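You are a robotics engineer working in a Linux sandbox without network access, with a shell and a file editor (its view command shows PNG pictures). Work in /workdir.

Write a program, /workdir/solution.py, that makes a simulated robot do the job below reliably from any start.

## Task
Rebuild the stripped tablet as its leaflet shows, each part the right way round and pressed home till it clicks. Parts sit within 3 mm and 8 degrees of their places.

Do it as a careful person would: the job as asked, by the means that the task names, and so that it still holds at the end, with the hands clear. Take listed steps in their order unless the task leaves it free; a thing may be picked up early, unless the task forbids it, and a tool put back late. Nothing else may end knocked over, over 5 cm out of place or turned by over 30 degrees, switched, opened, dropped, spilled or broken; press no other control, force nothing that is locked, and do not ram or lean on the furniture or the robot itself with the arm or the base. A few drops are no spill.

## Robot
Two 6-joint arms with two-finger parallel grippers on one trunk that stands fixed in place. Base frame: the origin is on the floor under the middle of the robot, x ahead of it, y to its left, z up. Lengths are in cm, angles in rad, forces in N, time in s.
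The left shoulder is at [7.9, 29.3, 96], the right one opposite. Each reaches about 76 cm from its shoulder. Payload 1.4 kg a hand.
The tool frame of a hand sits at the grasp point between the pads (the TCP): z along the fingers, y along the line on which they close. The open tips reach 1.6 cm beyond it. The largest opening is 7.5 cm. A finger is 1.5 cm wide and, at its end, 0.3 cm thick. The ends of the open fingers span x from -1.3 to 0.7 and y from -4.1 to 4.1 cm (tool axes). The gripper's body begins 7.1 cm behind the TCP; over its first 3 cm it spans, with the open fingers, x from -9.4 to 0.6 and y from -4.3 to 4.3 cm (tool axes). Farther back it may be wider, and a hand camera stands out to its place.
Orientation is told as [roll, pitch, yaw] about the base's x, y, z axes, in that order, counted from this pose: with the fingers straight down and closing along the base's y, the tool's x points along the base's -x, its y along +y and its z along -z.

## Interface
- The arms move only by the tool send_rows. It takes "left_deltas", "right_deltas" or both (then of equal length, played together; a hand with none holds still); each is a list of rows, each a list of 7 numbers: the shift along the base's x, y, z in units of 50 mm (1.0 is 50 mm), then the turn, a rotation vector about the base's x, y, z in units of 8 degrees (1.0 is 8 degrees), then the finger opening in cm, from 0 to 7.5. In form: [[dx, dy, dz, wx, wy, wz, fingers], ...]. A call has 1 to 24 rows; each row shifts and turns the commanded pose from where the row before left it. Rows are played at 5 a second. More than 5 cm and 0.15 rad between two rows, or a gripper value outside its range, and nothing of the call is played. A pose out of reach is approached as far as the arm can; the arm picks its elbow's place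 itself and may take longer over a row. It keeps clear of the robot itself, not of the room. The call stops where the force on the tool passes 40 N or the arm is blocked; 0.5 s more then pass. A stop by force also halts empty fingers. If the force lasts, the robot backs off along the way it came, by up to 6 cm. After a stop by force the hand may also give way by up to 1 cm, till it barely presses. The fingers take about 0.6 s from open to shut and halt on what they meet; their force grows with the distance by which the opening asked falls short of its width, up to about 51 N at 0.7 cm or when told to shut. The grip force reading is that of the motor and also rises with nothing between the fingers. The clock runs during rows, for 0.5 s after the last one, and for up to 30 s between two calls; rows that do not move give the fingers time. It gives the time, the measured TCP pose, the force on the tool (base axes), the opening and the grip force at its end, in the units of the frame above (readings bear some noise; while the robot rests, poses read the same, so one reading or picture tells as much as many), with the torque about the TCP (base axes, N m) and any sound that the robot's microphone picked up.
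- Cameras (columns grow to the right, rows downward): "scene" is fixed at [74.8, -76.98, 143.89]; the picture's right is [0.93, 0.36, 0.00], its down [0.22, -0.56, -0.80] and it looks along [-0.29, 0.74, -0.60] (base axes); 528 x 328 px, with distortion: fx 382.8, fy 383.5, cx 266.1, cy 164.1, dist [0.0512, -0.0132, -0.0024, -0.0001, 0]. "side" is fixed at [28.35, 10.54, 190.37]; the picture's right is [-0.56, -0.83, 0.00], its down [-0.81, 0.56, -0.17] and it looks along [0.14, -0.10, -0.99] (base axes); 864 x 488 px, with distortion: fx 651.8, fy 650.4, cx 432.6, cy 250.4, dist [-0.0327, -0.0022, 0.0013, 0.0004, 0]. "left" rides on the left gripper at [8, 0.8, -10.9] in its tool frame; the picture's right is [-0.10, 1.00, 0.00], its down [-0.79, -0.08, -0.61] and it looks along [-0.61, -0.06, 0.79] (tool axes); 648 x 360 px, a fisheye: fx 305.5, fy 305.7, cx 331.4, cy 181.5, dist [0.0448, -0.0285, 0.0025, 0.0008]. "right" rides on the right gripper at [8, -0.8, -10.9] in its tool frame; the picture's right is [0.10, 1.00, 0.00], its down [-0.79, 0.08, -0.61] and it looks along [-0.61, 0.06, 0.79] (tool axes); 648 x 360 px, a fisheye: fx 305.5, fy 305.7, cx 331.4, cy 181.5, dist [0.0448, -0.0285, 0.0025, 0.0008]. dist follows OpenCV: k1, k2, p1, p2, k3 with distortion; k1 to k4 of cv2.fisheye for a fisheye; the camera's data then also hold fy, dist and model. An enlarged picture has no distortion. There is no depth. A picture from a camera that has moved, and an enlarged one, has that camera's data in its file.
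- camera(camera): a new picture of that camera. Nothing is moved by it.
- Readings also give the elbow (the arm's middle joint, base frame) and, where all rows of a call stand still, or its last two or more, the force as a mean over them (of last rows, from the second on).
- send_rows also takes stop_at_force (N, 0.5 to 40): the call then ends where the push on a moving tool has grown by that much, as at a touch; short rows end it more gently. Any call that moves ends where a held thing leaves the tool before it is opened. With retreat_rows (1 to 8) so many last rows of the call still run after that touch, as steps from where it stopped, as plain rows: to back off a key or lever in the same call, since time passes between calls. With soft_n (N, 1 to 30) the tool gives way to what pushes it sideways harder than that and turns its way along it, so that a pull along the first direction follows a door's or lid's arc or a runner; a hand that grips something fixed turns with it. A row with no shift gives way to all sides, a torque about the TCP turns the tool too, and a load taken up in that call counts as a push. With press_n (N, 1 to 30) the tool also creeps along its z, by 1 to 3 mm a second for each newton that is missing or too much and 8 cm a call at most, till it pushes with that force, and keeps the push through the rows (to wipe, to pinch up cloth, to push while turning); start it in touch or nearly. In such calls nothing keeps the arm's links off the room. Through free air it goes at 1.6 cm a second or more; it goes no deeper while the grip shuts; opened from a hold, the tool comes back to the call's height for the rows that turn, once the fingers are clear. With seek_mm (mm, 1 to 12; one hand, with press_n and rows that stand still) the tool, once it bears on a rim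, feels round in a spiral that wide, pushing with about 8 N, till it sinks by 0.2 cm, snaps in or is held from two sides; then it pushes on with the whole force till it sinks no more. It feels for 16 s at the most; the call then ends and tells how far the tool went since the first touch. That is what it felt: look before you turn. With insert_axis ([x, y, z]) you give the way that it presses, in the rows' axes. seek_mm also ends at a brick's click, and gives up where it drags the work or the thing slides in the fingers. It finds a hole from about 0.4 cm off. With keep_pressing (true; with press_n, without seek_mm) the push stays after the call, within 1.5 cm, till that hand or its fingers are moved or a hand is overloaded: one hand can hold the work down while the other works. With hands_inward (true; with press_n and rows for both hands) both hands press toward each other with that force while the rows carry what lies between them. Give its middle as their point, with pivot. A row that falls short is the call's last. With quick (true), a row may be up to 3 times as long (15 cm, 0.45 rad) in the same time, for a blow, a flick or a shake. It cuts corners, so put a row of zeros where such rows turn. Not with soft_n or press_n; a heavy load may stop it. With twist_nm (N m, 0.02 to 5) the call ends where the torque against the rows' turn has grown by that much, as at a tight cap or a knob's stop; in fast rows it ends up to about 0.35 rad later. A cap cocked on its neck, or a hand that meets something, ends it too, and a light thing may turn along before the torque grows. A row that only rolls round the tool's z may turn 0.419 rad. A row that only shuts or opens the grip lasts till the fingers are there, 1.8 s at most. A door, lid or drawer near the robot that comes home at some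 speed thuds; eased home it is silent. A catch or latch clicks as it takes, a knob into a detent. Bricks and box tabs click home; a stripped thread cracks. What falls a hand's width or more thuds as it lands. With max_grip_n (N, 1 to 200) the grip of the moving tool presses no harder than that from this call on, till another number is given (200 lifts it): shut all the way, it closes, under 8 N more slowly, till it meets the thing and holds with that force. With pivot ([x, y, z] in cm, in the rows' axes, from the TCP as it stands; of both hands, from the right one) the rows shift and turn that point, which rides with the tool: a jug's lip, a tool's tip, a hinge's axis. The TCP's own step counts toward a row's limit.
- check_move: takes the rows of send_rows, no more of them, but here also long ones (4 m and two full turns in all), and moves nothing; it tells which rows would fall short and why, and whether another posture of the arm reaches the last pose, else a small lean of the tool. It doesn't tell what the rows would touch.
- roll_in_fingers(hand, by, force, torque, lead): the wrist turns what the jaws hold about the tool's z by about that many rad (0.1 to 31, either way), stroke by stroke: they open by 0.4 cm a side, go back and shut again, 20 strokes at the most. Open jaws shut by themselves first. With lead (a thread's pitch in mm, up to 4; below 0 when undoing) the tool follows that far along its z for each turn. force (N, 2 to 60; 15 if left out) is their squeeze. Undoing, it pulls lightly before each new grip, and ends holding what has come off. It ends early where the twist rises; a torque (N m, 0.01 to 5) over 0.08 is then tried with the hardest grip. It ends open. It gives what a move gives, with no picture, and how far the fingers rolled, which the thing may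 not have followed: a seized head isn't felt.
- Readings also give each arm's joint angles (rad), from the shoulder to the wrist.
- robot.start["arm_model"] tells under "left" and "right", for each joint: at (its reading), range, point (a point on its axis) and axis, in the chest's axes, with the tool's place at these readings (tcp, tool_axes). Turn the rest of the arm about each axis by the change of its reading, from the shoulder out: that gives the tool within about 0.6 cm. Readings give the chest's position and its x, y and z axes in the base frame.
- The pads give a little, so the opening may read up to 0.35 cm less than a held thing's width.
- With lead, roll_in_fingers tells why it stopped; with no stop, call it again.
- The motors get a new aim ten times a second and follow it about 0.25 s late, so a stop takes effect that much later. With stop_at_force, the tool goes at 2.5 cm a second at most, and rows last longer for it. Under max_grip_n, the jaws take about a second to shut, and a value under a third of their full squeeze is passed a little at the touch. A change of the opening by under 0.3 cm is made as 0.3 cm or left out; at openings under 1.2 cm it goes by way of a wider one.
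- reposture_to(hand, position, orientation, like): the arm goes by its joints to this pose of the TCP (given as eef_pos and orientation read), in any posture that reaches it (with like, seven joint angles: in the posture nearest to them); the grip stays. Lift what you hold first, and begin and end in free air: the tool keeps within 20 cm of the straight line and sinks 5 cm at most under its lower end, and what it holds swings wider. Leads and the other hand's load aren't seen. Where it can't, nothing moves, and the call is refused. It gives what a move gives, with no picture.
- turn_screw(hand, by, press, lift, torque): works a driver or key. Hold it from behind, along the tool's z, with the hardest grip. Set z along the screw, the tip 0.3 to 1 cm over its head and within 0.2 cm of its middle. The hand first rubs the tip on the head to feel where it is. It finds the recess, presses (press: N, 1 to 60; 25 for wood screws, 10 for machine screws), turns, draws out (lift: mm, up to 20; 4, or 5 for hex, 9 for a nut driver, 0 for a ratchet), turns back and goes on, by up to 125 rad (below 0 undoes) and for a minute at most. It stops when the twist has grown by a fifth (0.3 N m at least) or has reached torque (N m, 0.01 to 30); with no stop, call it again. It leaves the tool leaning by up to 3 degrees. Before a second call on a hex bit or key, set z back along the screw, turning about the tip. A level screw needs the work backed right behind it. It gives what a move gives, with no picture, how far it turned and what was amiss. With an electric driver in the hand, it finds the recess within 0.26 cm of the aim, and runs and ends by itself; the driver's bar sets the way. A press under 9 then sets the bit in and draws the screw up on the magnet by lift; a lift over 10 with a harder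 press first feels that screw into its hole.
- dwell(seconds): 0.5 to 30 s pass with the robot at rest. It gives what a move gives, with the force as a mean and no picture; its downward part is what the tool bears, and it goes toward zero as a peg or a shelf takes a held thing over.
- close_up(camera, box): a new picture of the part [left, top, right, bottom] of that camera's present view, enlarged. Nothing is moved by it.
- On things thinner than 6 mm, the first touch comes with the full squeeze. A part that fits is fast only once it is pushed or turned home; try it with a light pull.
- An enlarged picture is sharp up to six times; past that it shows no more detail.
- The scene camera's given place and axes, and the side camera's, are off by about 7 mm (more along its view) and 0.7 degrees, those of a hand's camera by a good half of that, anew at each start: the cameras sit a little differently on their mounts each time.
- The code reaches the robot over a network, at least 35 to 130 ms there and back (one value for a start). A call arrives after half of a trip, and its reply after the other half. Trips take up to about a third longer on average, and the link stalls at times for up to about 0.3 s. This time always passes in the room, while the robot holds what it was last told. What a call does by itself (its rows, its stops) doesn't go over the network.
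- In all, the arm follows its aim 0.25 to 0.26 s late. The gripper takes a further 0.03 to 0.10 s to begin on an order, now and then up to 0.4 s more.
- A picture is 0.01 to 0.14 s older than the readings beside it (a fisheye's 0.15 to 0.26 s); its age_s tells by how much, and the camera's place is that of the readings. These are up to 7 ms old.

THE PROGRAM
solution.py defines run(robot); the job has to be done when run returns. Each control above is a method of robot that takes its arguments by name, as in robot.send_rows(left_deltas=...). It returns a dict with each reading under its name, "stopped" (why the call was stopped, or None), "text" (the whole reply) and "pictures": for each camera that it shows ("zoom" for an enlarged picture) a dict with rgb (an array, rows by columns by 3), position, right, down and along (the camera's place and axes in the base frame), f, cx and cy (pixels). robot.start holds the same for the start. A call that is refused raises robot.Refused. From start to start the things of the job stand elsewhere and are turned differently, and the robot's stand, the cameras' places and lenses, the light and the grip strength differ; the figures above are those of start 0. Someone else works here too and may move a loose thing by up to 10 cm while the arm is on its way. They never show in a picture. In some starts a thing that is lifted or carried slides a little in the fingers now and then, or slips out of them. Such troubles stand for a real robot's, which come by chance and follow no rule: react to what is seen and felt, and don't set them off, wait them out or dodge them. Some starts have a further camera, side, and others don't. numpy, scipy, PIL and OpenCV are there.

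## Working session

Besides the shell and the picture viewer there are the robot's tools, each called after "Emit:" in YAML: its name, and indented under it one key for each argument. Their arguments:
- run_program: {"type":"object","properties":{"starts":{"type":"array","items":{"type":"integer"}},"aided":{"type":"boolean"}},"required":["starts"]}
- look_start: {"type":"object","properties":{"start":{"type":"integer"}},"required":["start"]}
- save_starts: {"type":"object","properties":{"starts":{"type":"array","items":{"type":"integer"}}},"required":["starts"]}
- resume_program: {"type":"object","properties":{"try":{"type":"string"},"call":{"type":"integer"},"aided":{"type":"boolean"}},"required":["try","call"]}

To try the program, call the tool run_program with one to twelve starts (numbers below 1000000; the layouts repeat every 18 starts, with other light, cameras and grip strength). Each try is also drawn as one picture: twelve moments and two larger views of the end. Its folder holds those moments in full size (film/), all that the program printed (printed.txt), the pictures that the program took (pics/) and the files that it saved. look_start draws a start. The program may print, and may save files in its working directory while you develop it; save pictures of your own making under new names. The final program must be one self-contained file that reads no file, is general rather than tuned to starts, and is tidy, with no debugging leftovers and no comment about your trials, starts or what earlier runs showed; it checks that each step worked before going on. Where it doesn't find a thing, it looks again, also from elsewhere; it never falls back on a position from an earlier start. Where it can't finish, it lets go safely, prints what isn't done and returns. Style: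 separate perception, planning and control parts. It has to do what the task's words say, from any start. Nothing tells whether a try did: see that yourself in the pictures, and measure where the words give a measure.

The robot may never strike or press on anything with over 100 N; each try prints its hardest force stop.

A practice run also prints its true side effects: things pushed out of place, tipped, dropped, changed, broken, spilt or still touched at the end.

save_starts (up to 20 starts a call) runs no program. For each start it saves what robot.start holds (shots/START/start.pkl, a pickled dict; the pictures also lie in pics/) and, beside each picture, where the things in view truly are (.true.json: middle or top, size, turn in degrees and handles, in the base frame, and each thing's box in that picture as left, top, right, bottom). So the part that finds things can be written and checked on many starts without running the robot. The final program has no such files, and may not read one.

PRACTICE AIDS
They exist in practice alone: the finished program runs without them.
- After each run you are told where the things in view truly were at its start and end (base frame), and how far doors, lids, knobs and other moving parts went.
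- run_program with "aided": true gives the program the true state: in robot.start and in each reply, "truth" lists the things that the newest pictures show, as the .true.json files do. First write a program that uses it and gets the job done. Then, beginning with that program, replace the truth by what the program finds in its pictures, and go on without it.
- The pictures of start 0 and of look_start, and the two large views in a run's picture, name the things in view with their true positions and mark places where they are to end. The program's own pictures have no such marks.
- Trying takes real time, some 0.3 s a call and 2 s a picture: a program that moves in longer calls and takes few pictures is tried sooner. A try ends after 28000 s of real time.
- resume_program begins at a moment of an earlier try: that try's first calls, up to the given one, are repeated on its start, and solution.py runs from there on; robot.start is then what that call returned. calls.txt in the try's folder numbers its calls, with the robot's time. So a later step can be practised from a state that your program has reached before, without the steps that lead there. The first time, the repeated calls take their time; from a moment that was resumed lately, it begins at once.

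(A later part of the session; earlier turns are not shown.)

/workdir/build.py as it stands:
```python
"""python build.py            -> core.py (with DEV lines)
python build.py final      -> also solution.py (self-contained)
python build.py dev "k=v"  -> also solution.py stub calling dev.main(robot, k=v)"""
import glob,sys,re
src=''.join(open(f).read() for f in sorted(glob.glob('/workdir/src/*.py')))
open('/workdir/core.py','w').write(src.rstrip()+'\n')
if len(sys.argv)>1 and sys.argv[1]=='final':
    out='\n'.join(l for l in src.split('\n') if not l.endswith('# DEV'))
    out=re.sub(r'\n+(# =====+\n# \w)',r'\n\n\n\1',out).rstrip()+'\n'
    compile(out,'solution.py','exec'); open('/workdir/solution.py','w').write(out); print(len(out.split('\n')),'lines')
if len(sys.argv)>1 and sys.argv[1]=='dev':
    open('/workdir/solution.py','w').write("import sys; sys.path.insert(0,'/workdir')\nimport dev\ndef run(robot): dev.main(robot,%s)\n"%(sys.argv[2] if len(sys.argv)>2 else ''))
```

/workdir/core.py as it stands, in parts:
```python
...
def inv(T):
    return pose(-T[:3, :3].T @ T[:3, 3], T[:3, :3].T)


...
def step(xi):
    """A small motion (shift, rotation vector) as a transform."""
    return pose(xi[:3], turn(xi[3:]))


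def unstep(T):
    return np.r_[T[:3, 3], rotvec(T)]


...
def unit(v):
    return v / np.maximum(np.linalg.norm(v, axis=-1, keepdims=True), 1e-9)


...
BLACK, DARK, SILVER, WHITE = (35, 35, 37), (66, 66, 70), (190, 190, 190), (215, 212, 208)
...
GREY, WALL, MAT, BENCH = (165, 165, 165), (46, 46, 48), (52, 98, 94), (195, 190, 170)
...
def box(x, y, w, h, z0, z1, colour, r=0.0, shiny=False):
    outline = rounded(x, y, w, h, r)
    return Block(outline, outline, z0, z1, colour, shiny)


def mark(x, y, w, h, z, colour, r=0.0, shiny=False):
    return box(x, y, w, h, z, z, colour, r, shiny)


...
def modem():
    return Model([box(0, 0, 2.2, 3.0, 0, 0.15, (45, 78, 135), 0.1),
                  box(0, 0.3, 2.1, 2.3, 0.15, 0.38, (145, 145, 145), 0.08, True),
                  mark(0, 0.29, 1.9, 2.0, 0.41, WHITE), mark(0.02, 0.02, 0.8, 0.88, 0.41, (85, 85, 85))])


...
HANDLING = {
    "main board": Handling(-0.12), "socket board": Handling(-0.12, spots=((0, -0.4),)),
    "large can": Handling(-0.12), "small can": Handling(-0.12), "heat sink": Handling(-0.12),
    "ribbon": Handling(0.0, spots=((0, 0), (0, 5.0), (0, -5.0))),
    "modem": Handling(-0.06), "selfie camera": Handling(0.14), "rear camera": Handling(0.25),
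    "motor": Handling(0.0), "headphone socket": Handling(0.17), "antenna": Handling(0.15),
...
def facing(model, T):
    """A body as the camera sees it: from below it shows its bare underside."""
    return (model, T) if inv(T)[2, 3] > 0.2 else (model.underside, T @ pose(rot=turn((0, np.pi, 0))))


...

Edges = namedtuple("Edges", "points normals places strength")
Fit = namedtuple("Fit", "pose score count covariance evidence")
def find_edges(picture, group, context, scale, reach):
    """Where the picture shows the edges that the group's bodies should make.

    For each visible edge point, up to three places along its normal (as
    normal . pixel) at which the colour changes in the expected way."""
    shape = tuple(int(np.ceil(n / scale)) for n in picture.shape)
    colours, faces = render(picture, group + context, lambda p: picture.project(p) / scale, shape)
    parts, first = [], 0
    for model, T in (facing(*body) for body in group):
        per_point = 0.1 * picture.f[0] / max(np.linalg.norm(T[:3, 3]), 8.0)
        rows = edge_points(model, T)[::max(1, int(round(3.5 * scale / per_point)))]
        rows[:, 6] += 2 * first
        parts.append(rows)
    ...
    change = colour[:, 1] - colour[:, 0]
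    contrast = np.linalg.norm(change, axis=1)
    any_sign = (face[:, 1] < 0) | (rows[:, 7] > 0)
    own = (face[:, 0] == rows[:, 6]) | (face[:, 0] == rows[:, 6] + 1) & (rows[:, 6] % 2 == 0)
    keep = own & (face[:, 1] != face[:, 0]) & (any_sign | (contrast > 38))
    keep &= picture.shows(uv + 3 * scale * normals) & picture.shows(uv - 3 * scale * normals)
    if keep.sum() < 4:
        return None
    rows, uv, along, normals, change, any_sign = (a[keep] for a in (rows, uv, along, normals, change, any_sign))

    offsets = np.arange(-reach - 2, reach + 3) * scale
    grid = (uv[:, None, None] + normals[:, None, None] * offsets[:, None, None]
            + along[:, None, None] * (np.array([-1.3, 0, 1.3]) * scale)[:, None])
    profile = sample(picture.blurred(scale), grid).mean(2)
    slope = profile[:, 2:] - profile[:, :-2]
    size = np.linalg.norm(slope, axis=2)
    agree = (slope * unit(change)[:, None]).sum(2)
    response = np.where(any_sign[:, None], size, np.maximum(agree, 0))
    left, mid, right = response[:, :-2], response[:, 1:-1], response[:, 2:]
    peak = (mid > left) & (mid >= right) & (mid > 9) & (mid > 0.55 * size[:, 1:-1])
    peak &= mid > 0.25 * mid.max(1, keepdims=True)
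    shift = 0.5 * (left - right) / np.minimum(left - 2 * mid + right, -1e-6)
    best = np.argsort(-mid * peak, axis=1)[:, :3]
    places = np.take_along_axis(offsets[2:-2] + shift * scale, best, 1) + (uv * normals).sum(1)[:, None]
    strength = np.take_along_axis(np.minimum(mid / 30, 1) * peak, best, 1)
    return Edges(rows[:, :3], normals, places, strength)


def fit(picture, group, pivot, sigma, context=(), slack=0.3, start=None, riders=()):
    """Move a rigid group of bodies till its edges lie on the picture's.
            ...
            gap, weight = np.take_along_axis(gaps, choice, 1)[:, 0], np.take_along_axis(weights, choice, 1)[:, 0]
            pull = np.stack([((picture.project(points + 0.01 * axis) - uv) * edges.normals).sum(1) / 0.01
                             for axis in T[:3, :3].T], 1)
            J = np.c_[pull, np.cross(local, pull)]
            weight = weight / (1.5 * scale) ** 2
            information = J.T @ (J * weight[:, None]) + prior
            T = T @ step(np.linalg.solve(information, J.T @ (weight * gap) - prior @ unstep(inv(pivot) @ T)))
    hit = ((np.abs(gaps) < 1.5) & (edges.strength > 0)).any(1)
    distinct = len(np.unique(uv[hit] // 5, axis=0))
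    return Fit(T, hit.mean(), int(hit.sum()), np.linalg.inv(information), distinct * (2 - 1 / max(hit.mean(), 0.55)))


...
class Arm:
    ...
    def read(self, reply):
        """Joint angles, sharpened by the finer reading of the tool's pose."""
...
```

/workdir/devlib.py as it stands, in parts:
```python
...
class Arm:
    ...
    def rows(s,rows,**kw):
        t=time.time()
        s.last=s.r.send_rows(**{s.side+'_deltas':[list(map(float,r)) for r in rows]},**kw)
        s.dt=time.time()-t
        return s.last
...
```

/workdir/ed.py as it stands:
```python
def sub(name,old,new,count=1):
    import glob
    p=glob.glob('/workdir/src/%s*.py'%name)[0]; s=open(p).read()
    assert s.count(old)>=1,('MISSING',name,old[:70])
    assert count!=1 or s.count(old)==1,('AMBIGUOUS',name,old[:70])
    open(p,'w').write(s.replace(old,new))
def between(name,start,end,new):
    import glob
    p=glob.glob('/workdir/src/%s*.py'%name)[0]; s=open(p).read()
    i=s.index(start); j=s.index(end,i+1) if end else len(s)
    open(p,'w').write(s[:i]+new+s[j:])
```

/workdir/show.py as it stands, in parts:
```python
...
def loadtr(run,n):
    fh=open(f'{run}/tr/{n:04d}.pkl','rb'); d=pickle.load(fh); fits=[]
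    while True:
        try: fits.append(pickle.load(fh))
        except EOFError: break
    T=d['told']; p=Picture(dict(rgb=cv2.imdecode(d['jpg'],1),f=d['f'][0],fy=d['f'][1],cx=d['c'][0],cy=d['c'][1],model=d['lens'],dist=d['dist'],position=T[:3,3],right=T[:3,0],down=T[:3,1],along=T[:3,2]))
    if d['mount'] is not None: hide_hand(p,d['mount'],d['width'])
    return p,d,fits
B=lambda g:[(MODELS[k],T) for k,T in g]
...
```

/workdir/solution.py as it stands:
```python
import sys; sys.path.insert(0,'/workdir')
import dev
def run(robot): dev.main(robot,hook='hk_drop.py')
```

```bash
cd /workdir && cat > t40.py <<'E'
"""robustness of measure: perturbed starts on recorded pictures"""
from show import *
import re,glob,core,multiprocessing as mp
np.set_printoptions(precision=3,suppress=True,linewidth=200); cv2.setNumThreads(1)
def one(kind):
    rng=np.random.default_rng(0); rows=[]; R=[]
    for f in sorted(glob.glob('runs/02[4-9]*/log.txt')):
        rows+=[(f[:-8],k) for k in sorted({int(m[1]) for m in re.finditer(r'#(\d+) %s (\S+) (\d+)'%('sight' if kind=='sight' else 'measure '+kind),open(f).read()) if float(m[2])>.68})]
    for run,k in rows[::max(1,len(rows)//70)]:
        p,d,fits=loadtr(run,k); f=max((f for f in fits if f[0] in('measure '+kind,kind)),key=lambda f:f[3]); T=f[1][0][1]; G=[(m,inv(T)@P) for m,P in B(f[1])]
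        g=T@step(np.r_[rng.normal(0,.15,2),0,0,0,rng.normal(0,.03 if kind!='sight' else .005)])
        r=fit(p,G,g,(.35,.35,.03,.006,.006,.1),B(f[2]),.35); e=unstep(inv(T)@r.pose)
        w=fit(p,G,T@step(np.r_[unit(rng.normal(0,1,2))*(G[0][0].radius if kind!='sight' else 3),0,0,0,.5]),(.35,.35,.03,.006,.006,.1),B(f[2]),.35)
        R.append((r.score,np.hypot(*e[:2]),w.score*min(1,w.count/25)))
    R=np.array(R); return '%-16s n %3d score %s err50/90 %s  >.1: %.2f  wrong score 50/95 %s'%(kind,len(R),np.percentile(R[:,0],(5,25,50)),np.percentile(R[:,1],(50,90)),(R[:,1]>.1).mean(),np.percentile(R[:,2],(50,95)))
if __name__=='__main__': print('\n'.join(mp.Pool(2).map(one,['sight']+[k for k in HANDLING if k!='small can'],1)))
E
python t40.py; cat > e21.py <<'E'
from ed import *
sub('10','''                  box(0, 0.3, 2.1, 2.3, 0.15, 0.38, (145, 145, 145), 0.08, True),
                  mark(0, 0.29, 1.9, 2.0, 0.41, WHITE), mark(0.02, 0.02, 0.8, 0.88, 0.41, (85, 85, 85))])''','''                  box(0, 0.3, 2.1, 2.3, 0.15, 0.38, (175, 175, 175), 0.08, True),
                  mark(0.02, 0.02, 0.8, 0.88, 0.41, (85, 85, 85), 0, True)])''')
sub('20','"points normals places strength")','"points normals places strength crease")')
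sub('20','''    normal . pixel) at which the colour changes in the expected way."""''','''    normal . pixel) at which the colour changes in the expected way. A crease, between
    faces of one colour, shows only in the right light and so counts for less."""''')
sub('20','''    rows, uv, along, normals, change, any_sign = (a[keep] for a in (rows, uv, along, normals, change, any_sign))
''','''    rows, uv, along, normals, change, any_sign = (a[keep] for a in (rows, uv, along, normals, change, any_sign))
    palette = np.array([b.colour for body in group + context for b in facing(*body)[0].blocks] + [MAT])
    crease = ~np.ptp(palette[face[keep].astype(int) // 2], axis=1).any(1)
''')
sub('20','''    return Edges(rows[:, :3], normals, places, strength)''','''    return Edges(rows[:, :3], normals, places, strength * (1 - 0.7 * crease[:, None]), crease)''')
sub('20','''    distinct = len(np.unique(uv[hit] // 5, axis=0))
    return Fit(T, hit.mean(), int(hit.sum()), np.linalg.inv(information), distinct * (2 - 1 / max(hit.mean(), 0.55)))''','''    score = np.average(hit, weights=1 - 0.85 * edges.crease)
    evidence = len(np.unique(uv[hit] // 5, axis=0)) * (2 - 1 / max(score, 0.55))
    return Fit(T, score, int(hit.sum()), np.linalg.inv(information), evidence)''')
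E
python e21.py; python build.py; echo; python t40.py
```

```text
sight            n  71 score [0.821 0.87  0.91 ] err50/90 [0.001 0.004]  >.1: 0.03  wrong score 50/95 [0.067 0.128]
main board       n  75 score [0.781 0.821 0.845] err50/90 [0.003 0.03 ]  >.1: 0.00  wrong score 50/95 [0.051 0.125]
socket board     n 103 score [0.699 0.831 0.877] err50/90 [0.003 0.013]  >.1: 0.05  wrong score 50/95 [0.05  0.186]
large can        n  73 score [0.836 0.971 0.982] err50/90 [0.007 0.018]  >.1: 0.05  wrong score 50/95 [0.159 0.309]
heat sink        n  85 score [0.579 0.74  0.825] err50/90 [0.005 0.103]  >.1: 0.11  wrong score 50/95 [0.055 0.168]
ribbon           n  87 score [0.757 0.871 0.913] err50/90 [0.006 0.024]  >.1: 0.00  wrong score 50/95 [0.025 0.158]
modem            n 120 score [0.51  0.717 0.787] err50/90 [0.003 0.013]  >.1: 0.07  wrong score 50/95 [0.144 0.244]
selfie camera    n  89 score [0.746 0.847 0.926] err50/90 [0.003 0.022]  >.1: 0.02  wrong score 50/95 [0.061 0.351]
rear camera      n 139 score [0.753 0.893 0.991] err50/90 [0.004 0.107]  >.1: 0.12  wrong score 50/95 [0.049 0.241]
motor            n 138 score [0.724 0.873 0.953] err50/90 [0.004 0.013]  >.1: 0.04  wrong score 50/95 [0.311 0.985]
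headphone socket n 105 score [0.694 0.8   0.865] err50/90 [0.004 0.014]  >.1: 0.01  wrong score 50/95 [0.093 0.3  ]
antenna          n 139 score [0.518 0.901 0.942] err50/90 [0.006 0.021]  >.1: 0.06  wrong score 50/95 [0.125 0.272]
speaker          n 112 score [0.974 1.    1.   ] err50/90 [0.006 0.011]  >.1: 0.00  wrong score 50/95 [0.051 0.165]
battery          n  74 score [0.793 0.867 0.934] err50/90 [0.003 0.013]  >.1: 0.00  wrong score 50/95 [0.11  0.206]
cover            n 117 score [0.707 0.767 0.832] err50/90 [0.001 0.004]  >.1: 0.02  wrong score 50/95 [0.023 0.082]

sight            n  71 score [0.764 0.866 0.911] err50/90 [0.002 0.014]  >.1: 0.04  wrong score 50/95 [0.071 0.132]
main board       n  75 score [0.819 0.866 0.881] err50/90 [0.004 0.031]  >.1: 0.00  wrong score 50/95 [0.045 0.135]
socket board     n 103 score [0.684 0.843 0.877] err50/90 [0.004 0.019]  >.1: 0.07  wrong score 50/95 [0.041 0.195]
large can        n  73 score [0.762 0.968 0.986] err50/90 [0.008 0.017]  >.1: 0.07  wrong score 50/95 [0.164 0.302]
heat sink        n  85 score [0.564 0.748 0.831] err50/90 [0.006 0.075]  >.1: 0.08  wrong score 50/95 [0.045 0.178]
ribbon           n  87 score [0.755 0.864 0.915] err50/90 [0.006 0.022]  >.1: 0.00  wrong score 50/95 [0.023 0.144]
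modem            n 120 score [0.482 0.638 0.768] err50/90 [0.01 0.28]  >.1: 0.33  wrong score 50/95 [0.161 0.272]
selfie camera    n  89 score [0.805 0.89  0.954] err50/90 [0.003 0.025]  >.1: 0.02  wrong score 50/95 [0.06  0.403]
rear camera      n 139 score [0.753 0.893 0.991] err50/90 [0.004 0.107]  >.1: 0.12  wrong score 50/95 [0.049 0.241]
motor            n 138 score [0.694 0.938 0.982] err50/90 [0.006 0.019]  >.1: 0.04  wrong score 50/95 [0.299 0.997]
headphone socket n 105 score [0.631 0.794 0.886] err50/90 [0.005 0.03 ]  >.1: 0.03  wrong score 50/95 [0.093 0.296]
antenna          n 139 score [0.411 0.888 0.948] err50/90 [0.006 0.058]  >.1: 0.08  wrong score 50/95 [0.12  0.291]
speaker          n 112 score [0.974 1.    1.   ] err50/90 [0.006 0.011]  >.1: 0.00  wrong score 50/95 [0.051 0.165]
battery          n  74 score [0.758 0.847 0.914] err50/90 [0.004 0.018]  >.1: 0.01  wrong score 50/95 [0.1   0.189]
cover            n 117 score [0.653 0.73  0.839] err50/90 [0.003 0.007]  >.1: 0.03  wrong score 50/95 [0.022 0.083]
```

```bash
cd /workdir && ls && wc -l src/* && cat ed.py && cat build.py && cat e21.py
```

```text
__pycache__
a.out
alltrue.txt
am.py
an1.py
an10.py
an11.py
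an2.py
an3.py
an4.py
an5.py
an6.py
an7.py
an8.py
an9.py
b.out
ba.py
build.py
cal1.py
cal2.py
common.py
core.py
dev.py
devlib.py
e1.py
e10.py
e11.py
e12.py
e13.py
e14.py
e15.py
e16.py
e17.py
e18.py
e19.py
e2.py
e20.py
e21.py
e3.py
e4.py
e5.py
e6.py
e7.py
e8.py
e9.py
ed.py
exp_pick1.py
final_028.py
geo.py
hb.out
hb.pkl
hb.py
hb2.py
hb3.py
hb4.py
hk_drop.py
hk_opts.py
layouts.pkl
lg.py
mont.py
pics
plt.py
runs
shots
show.py
sm.py
solution.py
src
src_020
src_022
src_026
src_027
start0
t1.py
t10.py
t11.py
t12.py
t13.py
t14.py
t15.py
t16.py
t17.py
t18.py
t19.py
t2.py
t20.py
t21.py
t22.py
t23.py
t24.py
t25.py
t26.py
t27.py
t28.py
t3.py
t30.py
t31.py
t32.py
t33.py
t34.py
t35.py
t36.py
t37.py
t38.py
t39.py
t4.py
t40.py
t5.py
t6.py
t7.py
t8.py
t9.py
v
vt.py
xlib.py
   113 src/00_head.py
   284 src/10_catalogue.py
   467 src/20_vision.py
   290 src/25_scene.py
    82 src/30_kinematics.py
   317 src/35_planner.py
   212 src/40_arm.py
   384 src/50_skills.py
   386 src/60_job.py
  2535 total
def sub(name,old,new,count=1):
    import glob
    p=glob.glob('/workdir/src/%s*.py'%name)[0]; s=open(p).read()
    assert s.count(old)>=1,('MISSING',name,old[:70])
    assert count!=1 or s.count(old)==1,('AMBIGUOUS',name,old[:70])
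    open(p,'w').write(s.replace(old,new))
def between(name,start,end,new):
    import glob
    p=glob.glob('/workdir/src/%s*.py'%name)[0]; s=open(p).read()
    i=s.index(start); j=s.index(end,i+1) if end else len(s)
    open(p,'w').write(s[:i]+new+s[j:])
"""python build.py            -> core.py (with DEV lines)
python build.py final      -> also solution.py (self-contained)
python build.py dev "k=v"  -> also solution.py stub calling dev.main(robot, k=v)"""
import glob,sys,re
src=''.join(open(f).read() for f in sorted(glob.glob('/workdir/src/*.py')))
open('/workdir/core.py','w').write(src.rstrip()+'\n')
if len(sys.argv)>1 and sys.argv[1]=='final':
    out='\n'.join(l for l in src.split('\n') if not l.endswith('# DEV'))
    out=re.sub(r'\n+(# =====+\n# \w)',r'\n\n\n\1',out).rstrip()+'\n'
    compile(out,'solution.py','exec'); open('/workdir/solution.py','w').write(out); print(len(out.split('\n')),'lines')
if len(sys.argv)>1 and sys.argv[1]=='dev':
    open('/workdir/solution.py','w').write("import sys; sys.path.insert(0,'/workdir')\nimport dev\ndef run(robot): dev.main(robot,%s)\n"%(sys.argv[2] if len(sys.argv)>2 else ''))
from ed import *
sub('10','''                  box(0, 0.3, 2.1, 2.3, 0.15, 0.38, (145, 145, 145), 0.08, True),
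                  mark(0, 0.29, 1.9, 2.0, 0.41, WHITE), mark(0.02, 0.02, 0.8, 0.88, 0.41, (85, 85, 85))])''','''                  box(0, 0.3, 2.1, 2.3, 0.15, 0.38, (175, 175, 175), 0.08, True),
                  mark(0.02, 0.02, 0.8, 0.88, 0.41, (85, 85, 85), 0, True)])''')
sub('20','"points normals places strength")','"points normals places strength crease")')
sub('20','''    normal . pixel) at which the colour changes in the expected way."""''','''    normal . pixel) at which the colour changes in the expected way. A crease, between
    faces of one colour, shows only in the right light and so counts for less."""''')
sub('20','''    rows, uv, along, normals, change, any_sign = (a[keep] for a in (rows, uv, along, normals, change, any_sign))
''','''    rows, uv, along, normals, change, any_sign = (a[keep] for a in (rows, uv, along, normals, change, any_sign))
    palette = np.array([b.colour for body in group + context for b in facing(*body)[0].blocks] + [MAT])
    crease = ~np.ptp(palette[face[keep].astype(int) // 2], axis=1).any(1)
''')
sub('20','''    return Edges(rows[:, :3], normals, places, strength)''','''    return Edges(rows[:, :3], normals, places, strength * (1 - 0.7 * crease[:, None]), crease)''')
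sub('20','''    distinct = len(np.unique(uv[hit] // 5, axis=0))
    return Fit(T, hit.mean(), int(hit.sum()), np.linalg.inv(information), distinct * (2 - 1 / max(hit.mean(), 0.55)))''','''    score = np.average(hit, weights=1 - 0.85 * edges.crease)
    evidence = len(np.unique(uv[hit] // 5, axis=0)) * (2 - 1 / max(score, 0.55))
    return Fit(T, score, int(hit.sum()), np.linalg.inv(information), evidence)''')
```

```bash
cd /workdir && cat > e22.py <<'EOF'
from ed import *
def back(name,old,new): sub(name,new,old)
back('10','''                  box(0, 0.3, 2.1, 2.3, 0.15, 0.38, (145, 145, 145), 0.08, True),
                  mark(0, 0.29, 1.9, 2.0, 0.41, WHITE), mark(0.02, 0.02, 0.8, 0.88, 0.41, (85, 85, 85))])''','''                  box(0, 0.3, 2.1, 2.3, 0.15, 0.38, (175, 175, 175), 0.08, True),
                  mark(0.02, 0.02, 0.8, 0.88, 0.41, (85, 85, 85), 0, True)])''')
back('20','"points normals places strength")','"points normals places strength crease")')
back('20','''    normal . pixel) at which the colour changes in the expected way."""''','''    normal . pixel) at which the colour changes in the expected way. A crease, between
    faces of one colour, shows only in the right light and so counts for less."""''')
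back('20','''    rows, uv, along, normals, change, any_sign = (a[keep] for a in (rows, uv, along, normals, change, any_sign))
''','''    rows, uv, along, normals, change, any_sign = (a[keep] for a in (rows, uv, along, normals, change, any_sign))
    palette = np.array([b.colour for body in group + context for b in facing(*body)[0].blocks] + [MAT])
    crease = ~np.ptp(palette[face[keep].astype(int) // 2], axis=1).any(1)
''')
back('20','''    return Edges(rows[:, :3], normals, places, strength)''','''    return Edges(rows[:, :3], normals, places, strength * (1 - 0.7 * crease[:, None]), crease)''')
back('20','''    distinct = len(np.unique(uv[hit] // 5, axis=0))
    return Fit(T, hit.mean(), int(hit.sum()), np.linalg.inv(information), distinct * (2 - 1 / max(hit.mean(), 0.55)))''','''    score = np.average(hit, weights=1 - 0.85 * edges.crease)
    evidence = len(np.unique(uv[hit] // 5, axis=0)) * (2 - 1 / max(score, 0.55))
    return Fit(T, score, int(hit.sum()), np.linalg.inv(information), evidence)''')
EOF
python e22.py && python build.py && cp -r src src_029 && cat src/00_head.py src/10_catalogue.py
```

```text
"""Rebuild the stripped tablet in the order of its leaflet.

Layout of this file
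  geometry    rigid transforms
  catalogue   shape, print and seat of every part, and the order of the leaflet
  perception  pictures, search and edge fitting of the catalogue's models
  planning    arm kinematics, choice of hand and grip
  control     friction-aware arm motion, looking, picking, placing, pressing
  job         the leaflet's steps with their checks and retries

Lengths are in cm, angles in rad, forces in N.
"""
import contextlib
import functools
import itertools
from collections import namedtuple

import cv2
import numpy as np
from scipy.linalg import block_diag
from scipy.spatial.transform import Rotation


# ============================================================================
# Geometry
# ============================================================================

def pose(xyz=(0, 0, 0), rot=None):
    """A 4x4 transform from a position and a rotation matrix."""
    T = np.eye(4)
    T[:3, 3] = xyz
    if rot is not None:
        T[:3, :3] = rot
    return T


def turn(rotvec):
    return cv2.Rodrigues(np.asarray(rotvec, float))[0]


def rotvec(R):
    return Rotation.from_matrix(R[:3, :3]).as_rotvec()


def flat(x, y, z=0.0, yaw=0.0):
    """The pose of a thing that lies level."""
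    return pose((x, y, z), turn((0, 0, yaw)))


def inv(T):
    return pose(-T[:3, :3].T @ T[:3, 3], T[:3, :3].T)


def apply(T, points):
    return np.asarray(points, float) @ T[:3, :3].T + T[:3, 3]


def step(xi):
    """A small motion (shift, rotation vector) as a transform."""
    return pose(xi[:3], turn(xi[3:]))


def unstep(T):
    return np.r_[T[:3, 3], rotvec(T)]


def wrap(angle):
    return (angle + np.pi) % (2 * np.pi) - np.pi


def yaw_of(T):
    return np.arctan2(T[1, 0] - T[0, 1], T[0, 0] + T[1, 1])


def tilt_of(T):
    return np.arccos(np.clip(T[2, 2], -1, 1))


def levelled(T, z=None):
    return flat(T[0, 3], T[1, 3], T[2, 3] if z is None else z, yaw_of(T))


def lifted(T, height):
    return flat(0, 0, height) @ T


def at_height(T, camera, z):
    """A pose moved along a camera's line of sight to a height."""
    eye, ray = camera[:3, 3], T[:3, 3] - camera[:3, 3]
    return pose(eye + ray * (z - eye[2]) / ray[2], T[:3, :3])


def apart(A, B):
    """Distance between two poses as seen from above."""
    return np.linalg.norm(A[:2, 3] - B[:2, 3])


def angle_between(A, B):
    return np.arccos(np.clip((np.sum(A[:3, :3] * B[:3, :3]) - 1) / 2, -1, 1))


def unit(v):
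    return v / np.maximum(np.linalg.norm(v, axis=-1, keepdims=True), 1e-9)


class Setback(Exception):
    """A step did not go as meant; the job takes stock and tries again."""
def TRACE(*args): pass  # DEV
def LOG(*args): pass  # DEV
def MOTION(*args): pass  # DEV
def REPORT(*args): pass  # DEV
def TRUTH(*args): pass  # DEV
def CHECKPOINT(*args): pass  # DEV

# ============================================================================
# Catalogue
# ============================================================================
# A model is a pile of upright prisms in painting order; a print is a prism of
# no height. Its frame lies at the middle of its underside, turned as in the
# leaflet: x to the right, y towards the main board's end, z up.

Block = namedtuple("Block", "outline foot z0 z1 colour shiny")

BLACK, DARK, SILVER, WHITE = (35, 35, 37), (66, 66, 70), (190, 190, 190), (215, 212, 208)
GOLD, ORANGE, RED, YELLOW = (200, 170, 75), (195, 100, 35), (180, 50, 48), (195, 170, 55)
GREEN, BLUE, PURPLE = (55, 125, 72), (55, 92, 150), (118, 68, 145)
GREY, WALL, MAT, BENCH = (165, 165, 165), (46, 46, 48), (52, 98, 94), (195, 190, 170)

WALL_TOP = 0.125        # height of the guide walls round a seat


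def rounded(x, y, w, h, r=0.0):
    """Anticlockwise outline of a rectangle with rounded corners."""
    if r == 0:
        return np.array([(x + w / 2, y + h / 2), (x - w / 2, y + h / 2),
                         (x - w / 2, y - h / 2), (x + w / 2, y - h / 2)])
    rx, ry = min(r, w / 2), min(r, h / 2)
    count = 3 if r < 0.2 else 5 if r < 1.5 else 10
    points = []
    for k, (sx, sy) in enumerate(((1, 1), (-1, 1), (-1, -1), (1, -1))):
        for a in np.linspace(k, k + 1, count) * np.pi / 2:
            points.append((x + sx * (w / 2 - rx) + rx * np.cos(a),
                           y + sy * (h / 2 - ry) + ry * np.sin(a)))
    points = np.array(points)
    return points[np.linalg.norm(points - np.roll(points, 1, 0), axis=1) > 1e-6]


def box(x, y, w, h, z0, z1, colour, r=0.0, shiny=False):
    outline = rounded(x, y, w, h, r)
    return Block(outline, outline, z0, z1, colour, shiny)


def mark(x, y, w, h, z, colour, r=0.0, shiny=False):
    return box(x, y, w, h, z, z, colour, r, shiny)


def fence(x, y, w, h, z0, z1, bevel, colour):
    """The bevelled guide walls round a seat; long sides have only their ends walled."""
    walls, outer = [], 0.095 + bevel
    for side, (length, across, order) in itertools.product((-1, 1), ((w, h, 1), (h, w, -1))):
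        for at, run in [(0, length)] if length < 2.4 else [(length / 2 - 0.3, 0.6), (0.3 - length / 2, 0.6)]:
            top, foot = (rounded(*np.add((x, y), (at, side * (across / 2 + outer - thick / 2))[::order]),
                                 *(run, thick)[::order]) for thick in (0.055, 0.055 + bevel))
            walls.append(Block(top, foot, z0, z1, colour, False))
    return walls


class Model:
    """Blocks, with points along their edges for fitting, and a skin and a relief for keeping clear."""

    CELL = 0.05

    def __init__(self, blocks, level=0.0):
        self.blocks = blocks
        self.level = level      # it is painted over whatever lies lower than this above its underside
        rows = []
        for index, b in enumerate(blocks):
            for lower, (outline, z) in enumerate([(b.outline, b.z1), (b.foot, b.z0)][:1 + (b.z1 > b.z0)]):
                for start, end in zip(outline, np.roll(outline, -1, 0)):
                    length = np.linalg.norm(end - start)
                    count = max(1, int(length / 0.1))
                    at = start + np.outer((np.arange(count) + 0.5) / count, end - start)
                    rest = (z, *(end - start) / length, 0, index, lower)
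                    rows.append(np.c_[at, np.tile(rest, (count, 1))])
        rows = np.vstack(rows)
        self.points, self.tangents = rows[:, :3], rows[:, 3:6]
        self.owner, self.lower = rows[:, 6].astype(int), rows[:, 7] > 0
        self.shiny = np.array([b.shiny for b in blocks])[self.owner]
        self.low, self.high = self.points.min(0), self.points.max(0)
        self.size = self.high - self.low
        self.radius = np.linalg.norm(self.points[:, :2], axis=1).max()
        self.middle = np.array([0, 0, self.high[2] / 2])
        self.corners = np.c_[rounded(0, 0, *self.size[:2]), np.zeros(4)]
        solid = np.array([b.z1 > b.z0 for b in blocks])[self.owner]
        centres = np.array([b.outline.mean(0) for b in blocks])[self.owner]
        rim, inward = self.points[solid], np.c_[centres - self.points[:, :2], np.zeros(len(centres))][solid]
        self.skin = np.vstack([(rim + share * inward)[::stride] for share, stride in ((0, 2), (0.35, 3), (0.7, 5))])
        self.relief = np.full((self.size[1::-1] / self.CELL).astype(int) + 5, -9, np.float32)
        for b in blocks:
            cv2.fillConvexPoly(self.relief, self.cells(b.foot).astype(np.int32), b.z1)

    def underside(self):
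        """The model without its print, turned over about its y axis."""
        return Model([b._replace(outline=b.foot[::-1] * (-1, 1), foot=b.outline[::-1] * (-1, 1), z0=-b.z1, z1=-b.z0)
                      for b in self.blocks[::-1] if b.z1 > b.z0], self.level)

    def cells(self, points):
        return np.round((points[:, :2] - self.low[:2]) / self.CELL).astype(int) + 2

    def height(self, points):
        """The top surface's height over each point; far below where there is none."""
        column, row = np.clip(self.cells(points), 0, np.array(self.relief.shape[::-1]) - 1).T
        return self.relief[row, column]


def main_board():
    top = 0.28
    return Model([box(0, 0, 9.2, 4.0, 0, 0.23, (50, 103, 62), 0.2),
                  mark(0, 0, 5.8, 3.8, top, (38, 92, 52)),
                  mark(-1.39, 0.53, 1.63, 1.22, top, BLACK), mark(1.8, 0.57, 1.05, 1.15, top, BLACK),
                  mark(0, -1.25, 1.3, 0.55, top, GOLD),
                  *fence(-1.4, 0.6, 2.6, 2.2, top, 0.33, 0.04, SILVER),
                  *fence(1.8, 0.6, 1.8, 2.2, top, 0.33, 0.04, SILVER)])


def socket_board():
    return Model([box(0, 0, 4.4, 1.6, 0, 0.21, BLUE, 0.1), mark(0, 0.43, 1.02, 0.47, 0.22, GOLD),
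                  box(0, -0.43, 0.85, 0.66, 0.21, 0.5, SILVER, 0.05, True)])


def shield_can(w):
    holes = [mark(i * w * 0.228, j * 0.5, w * 0.092, 0.2, 0.29, (55, 55, 60), 1.0)
             for i in (-1, 0, 1) for j in (-1, 0, 1)]
    return Model([box(0, 0, w - 0.02, 2.17, 0, 0.25, SILVER, 0.08, True), *holes])


def heat_sink():
    copper = (190, 108, 55)
    outer_fins = [box(0, side * 1.01, 5.54, 0.17, 0.14, 0.3, copper) for side in (-1, 1)]
    return Model([box(0, 0, 5.6, 2.2, 0, 0.14, copper, 0.08), *outer_fins])


def ribbon():
    top = 0.34
    corners = np.array([(0, 4.3), (-0.42, 3.45), (0.42, 3.45)])
    arrow = Block(corners, corners, top, top, WHITE, False)
    return Model([box(0, -5.0, 1.4, 0.7, 0, top, BLACK), box(0, 5.0, 1.4, 0.7, 0, top, DARK, 0, True),
                  box(0, 0, 1.2, 9.3, top - 0.03, top, (180, 100, 32)), arrow])


def modem():
    return Model([box(0, 0, 2.2, 3.0, 0, 0.15, (45, 78, 135), 0.1),
                  box(0, 0.3, 2.1, 2.3, 0.15, 0.38, (145, 145, 145), 0.08, True),
                  mark(0, 0.29, 1.9, 2.0, 0.41, WHITE), mark(0.02, 0.02, 0.8, 0.88, 0.41, (85, 85, 85))])


def selfie_camera():
    return Model([box(0, 0, 1.1, 1.6, 0, 0.52, PURPLE, 0.1), mark(0, 0.2, 0.34, 0.34, 0.54, WHITE, 1.0),
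                  mark(0, -0.58, 0.92, 0.36, 0.54, (175, 100, 65))])


def rear_camera():
    return Model([box(0, 0, 1.4, 1.9, 0, 0.7, BLACK, 0.1), mark(0, -0.72, 1.22, 0.36, 0.7, (185, 110, 68))])


def motor():
    return Model([box(0, 0, 1.3, 1.3, 0, 0.46, RED, 0.65), mark(0, 0, 1.0, 1.0, 0.47, SILVER, 0.5, True)])


def headphone_socket():
    return Model([box(0, 0, 1.6, 1.0, 0, 0.57, GREEN, 0.1), mark(0.48, 0, 0.42, 0.82, 0.59, GOLD, 0, True)])


def antenna():
    top, copper = 0.54, (175, 135, 65)
    trace = [(-1.15, 0.03, 0.11, 0.6), (-0.86, 0.27, 0.68, 0.11), (-0.56, 0, 0.11, 0.64),
             (-0.29, -0.27, 0.64, 0.11), (-0.02, 0, 0.11, 0.64), (0.26, 0.27, 0.66, 0.11)]
    return Model([box(0, 0, 2.8, 1.0, 0, top, (205, 200, 190), 0.1, True), mark(0.98, 0, 0.52, 0.52, top, RED, 0.26),
                  *[mark(*t, top, copper) for t in trace]])


def speaker():
    top = 0.73
    slots = [mark(0, 0.19 + 0.232 * k, 1.1, 0.11, top, BLACK) for k in range(6)]
    return Model([box(0, 0, 2.0, 3.6, 0, 0.7, (45, 45, 45), 0.15), mark(0, 0.75, 1.55, 1.65, top, SILVER, 0.3),
                  *slots, mark(-0.36, -1.39, 0.37, 0.36, top, GOLD), mark(0.36, -1.39, 0.37, 0.36, top, GOLD)])


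def battery():
    top = 0.64
    return Model([box(0, 0, 5.6, 8.4, 0, top, (185, 183, 182), 0.15, True),
                  mark(0, 3.94, 5.42, 0.33, top, YELLOW), mark(0, -3.94, 5.42, 0.33, top, YELLOW),
                  mark(0, 3.95, 1.6, 0.5, top, RED), mark(1.52, 2.62, 1.31, 1.31, top, (115, 113, 112))])


def cover():
    top = 0.88
    feet = [mark(sx * 10.78, sy * 6.8, 2.0, 2.0, 0.99, ORANGE, 0.7) for sx, sy in ((-1, -1), (1, -1), (1, 1))]
    posts = [box(0, sy * 2.62, 2.0, 0.8, 1.05, 2.38, ORANGE, 0.1) for sy in (-1, 1)]
    return Model([box(0, 0, 24, 16, 0, top, DARK, 1.2), *feet, mark(-11.13, 7.1, 1.2, 1.2, 0.99, ORANGE, 0.4),
                  mark(-9.2, 5.71, 1.7, 1.72, 1.02, SILVER, 0.85), mark(-9.2, 5.71, 1.3, 1.3, 1.04, BLACK, 0.65),
                  mark(0, 0, 6.86, 6.86, 0.99, (40, 40, 43), 3.42), *posts,
                  box(0, 0, 2.36, 6.18, 2.38, 3.11, ORANGE, 0.2)], top)


MODELS = {
    "main board": main_board(), "socket board": socket_board(),
    "large can": shield_can(2.6), "small can": shield_can(1.8),
    "heat sink": heat_sink(), "ribbon": ribbon(), "modem": modem(),
    "selfie camera": selfie_camera(), "rear camera": rear_camera(),
    "motor": motor(), "headphone socket": headphone_socket(),
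    "antenna": antenna(), "speaker": speaker(), "battery": battery(), "cover": cover(),
}

# Parts that look the same after this much of a turn.
SYMMETRY = {"large can": np.pi, "small can": np.pi, "heat sink": np.pi, "motor": 0.01}

# How a part is handled: the height of the fingertips above its underside,
# the size of what they close on, and where it is pressed home.
Handling = namedtuple("Handling", "tips size spots", defaults=(None, ((0, 0),)))
HANDLING = {
    "main board": Handling(-0.12), "socket board": Handling(-0.12, spots=((0, -0.4),)),
    "large can": Handling(-0.12), "small can": Handling(-0.12), "heat sink": Handling(-0.12),
    "ribbon": Handling(0.0, spots=((0, 0), (0, 5.0), (0, -5.0))),
    "modem": Handling(-0.06), "selfie camera": Handling(0.14), "rear camera": Handling(0.25),
    "motor": Handling(0.0), "headphone socket": Handling(0.17), "antenna": Handling(0.15),
    "speaker": Handling(0.25), "battery": Handling(0.24),
    "cover": Handling(1.9, (2.36, 6.18), ((0, 0), (-8, -3), (8, 3))),
}

# The leaflet's steps in order: the kind of part, the middle of its underside
# in the shell (whose frame lies on its floor), and the colour that marks it.
# Those of ON_MAIN_BOARD follow that board's play in its own seat.
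Seat = namedtuple("Seat", "kind at colour")
SEATS = [
    Seat("main board", (0, 5.4, 0), GREEN), Seat("socket board", (0, -6.6, 0), BLUE),
    Seat("large can", (-1.4, 6.0, 0.23), None), Seat("small can", (1.8, 6.0, 0.23), None),
    Seat("heat sink", (0, 6.0, 0.55), None),
    Seat("ribbon", (0, -1.05, 0.27), None),
    Seat("modem", (-9.4, 1.4, 0), WHITE), Seat("selfie camera", (-6.4, 6.2, 0), PURPLE),
    Seat("rear camera", (-9.2, 5.6, 0), BLACK),
    Seat("motor", (8.4, -1.0, 0), RED), Seat("headphone socket", (10.6, 0.2, 0), GREEN),
    Seat("antenna", (7.4, 6.6, 0), (205, 190, 145)), Seat("antenna", (9.6, 3.6, 0), (205, 190, 145)),
    Seat("speaker", (-9.2, -5.0, 0), BLACK), Seat("speaker", (9.2, -5.0, 0), BLACK),
    Seat("battery", (-4.0, -1.2, 0), YELLOW), Seat("battery", (4.0, -1.2, 0), YELLOW),
    Seat("cover", (0, 0, 0.13), None),
]
ON_MAIN_BOARD = "large can", "small can", "heat sink"

PROUD = 0.11            # a part stands this far above its seat till it clicks
MAT_TOP = 74.2          # height of the work mat
MAT_THICKNESS = 0.2
MAT_MIDDLE, MAT_HALF = (0, 1), (44, 19)     # the mat's extent round the place where the shell is laid out
SHELL_FLOOR = 0.35      # the shell's floor above the mat
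TRAY_FLOOR = 0.45       # a tray's floor above the mat
PEDESTAL = 0.72         # a part on its pedestal above the tray's floor


def shell():
    blocks = [box(0, 0, 24, 16, -SHELL_FLOOR, 0.13, WALL, 1.2), mark(0, 0, 23.56, 15.56, 0.02, GREY, 1.0)]
    for seat in SEATS:
        if seat.colour:
            (x, y, _), (w, h, _) = seat.at, MODELS[seat.kind].size
            blocks += [mark(x, y, 0.6 * w, 0.6 * h, 0, seat.colour), *fence(x, y, w, h, 0, WALL_TOP, 0.095, WALL)]
    for side in (-1, 1):        # the clips for the cover
        blocks += [box(side * 11.68, y, 0.2, 1.0, 0, 0.32, WALL) for y in (-2.18, 5.82)]
        blocks += [box(side * 5.54, y, 1.0, 0.2, 0, 0.32, WALL) for y in (-7.7, 7.67)]
    return Model(blocks, -9)


def tray(rows):
    """A tray's model and its pedestals as (kind, x, y); parts lie 3 cm apart in centred rows."""
    sizes = [np.array([MODELS[kind].size[:2] for kind in row]) for row in rows]
    widths = [s[:, 0].sum() + 3 * (len(s) - 1) for s in sizes]
    depth = sum(s[:, 1].max() + 3 for s in sizes) - 3
    blocks, places = [box(0, 0, max(widths) + 1.6, depth + 1.6, -0.33, 0, GREY, 0.5)], []
    y = -depth / 2
    for row, size, width in zip(rows, sizes, widths):
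        x, middle = -width / 2, y + size[:, 1].max() / 2
        for kind, (w, h) in zip(row, size):
            places.append((kind, x + w / 2, middle))
            foot = max(w - 1, 0.7 * w), max(h - 1, 0.7 * h)
            blocks.append(box(x + w / 2, middle, *foot, 0, PEDESTAL - 0.05, (58, 98, 138)))
            x += w + 3
        y += size[:, 1].max() + 3
    return Model(blocks, -9), places


MODELS["shell"] = shell()
TRAYS = {}
MODELS["large tray"], TRAYS["large tray"] = tray([
    ["large can", "small can", "heat sink", "modem"], ["main board", "socket board", "motor"],
    ["battery", "battery", "ribbon"]])
MODELS["small tray"], TRAYS["small tray"] = tray([
    ["rear camera", "selfie camera", "headphone socket", "antenna"], ["speaker", "speaker", "antenna"]])
```

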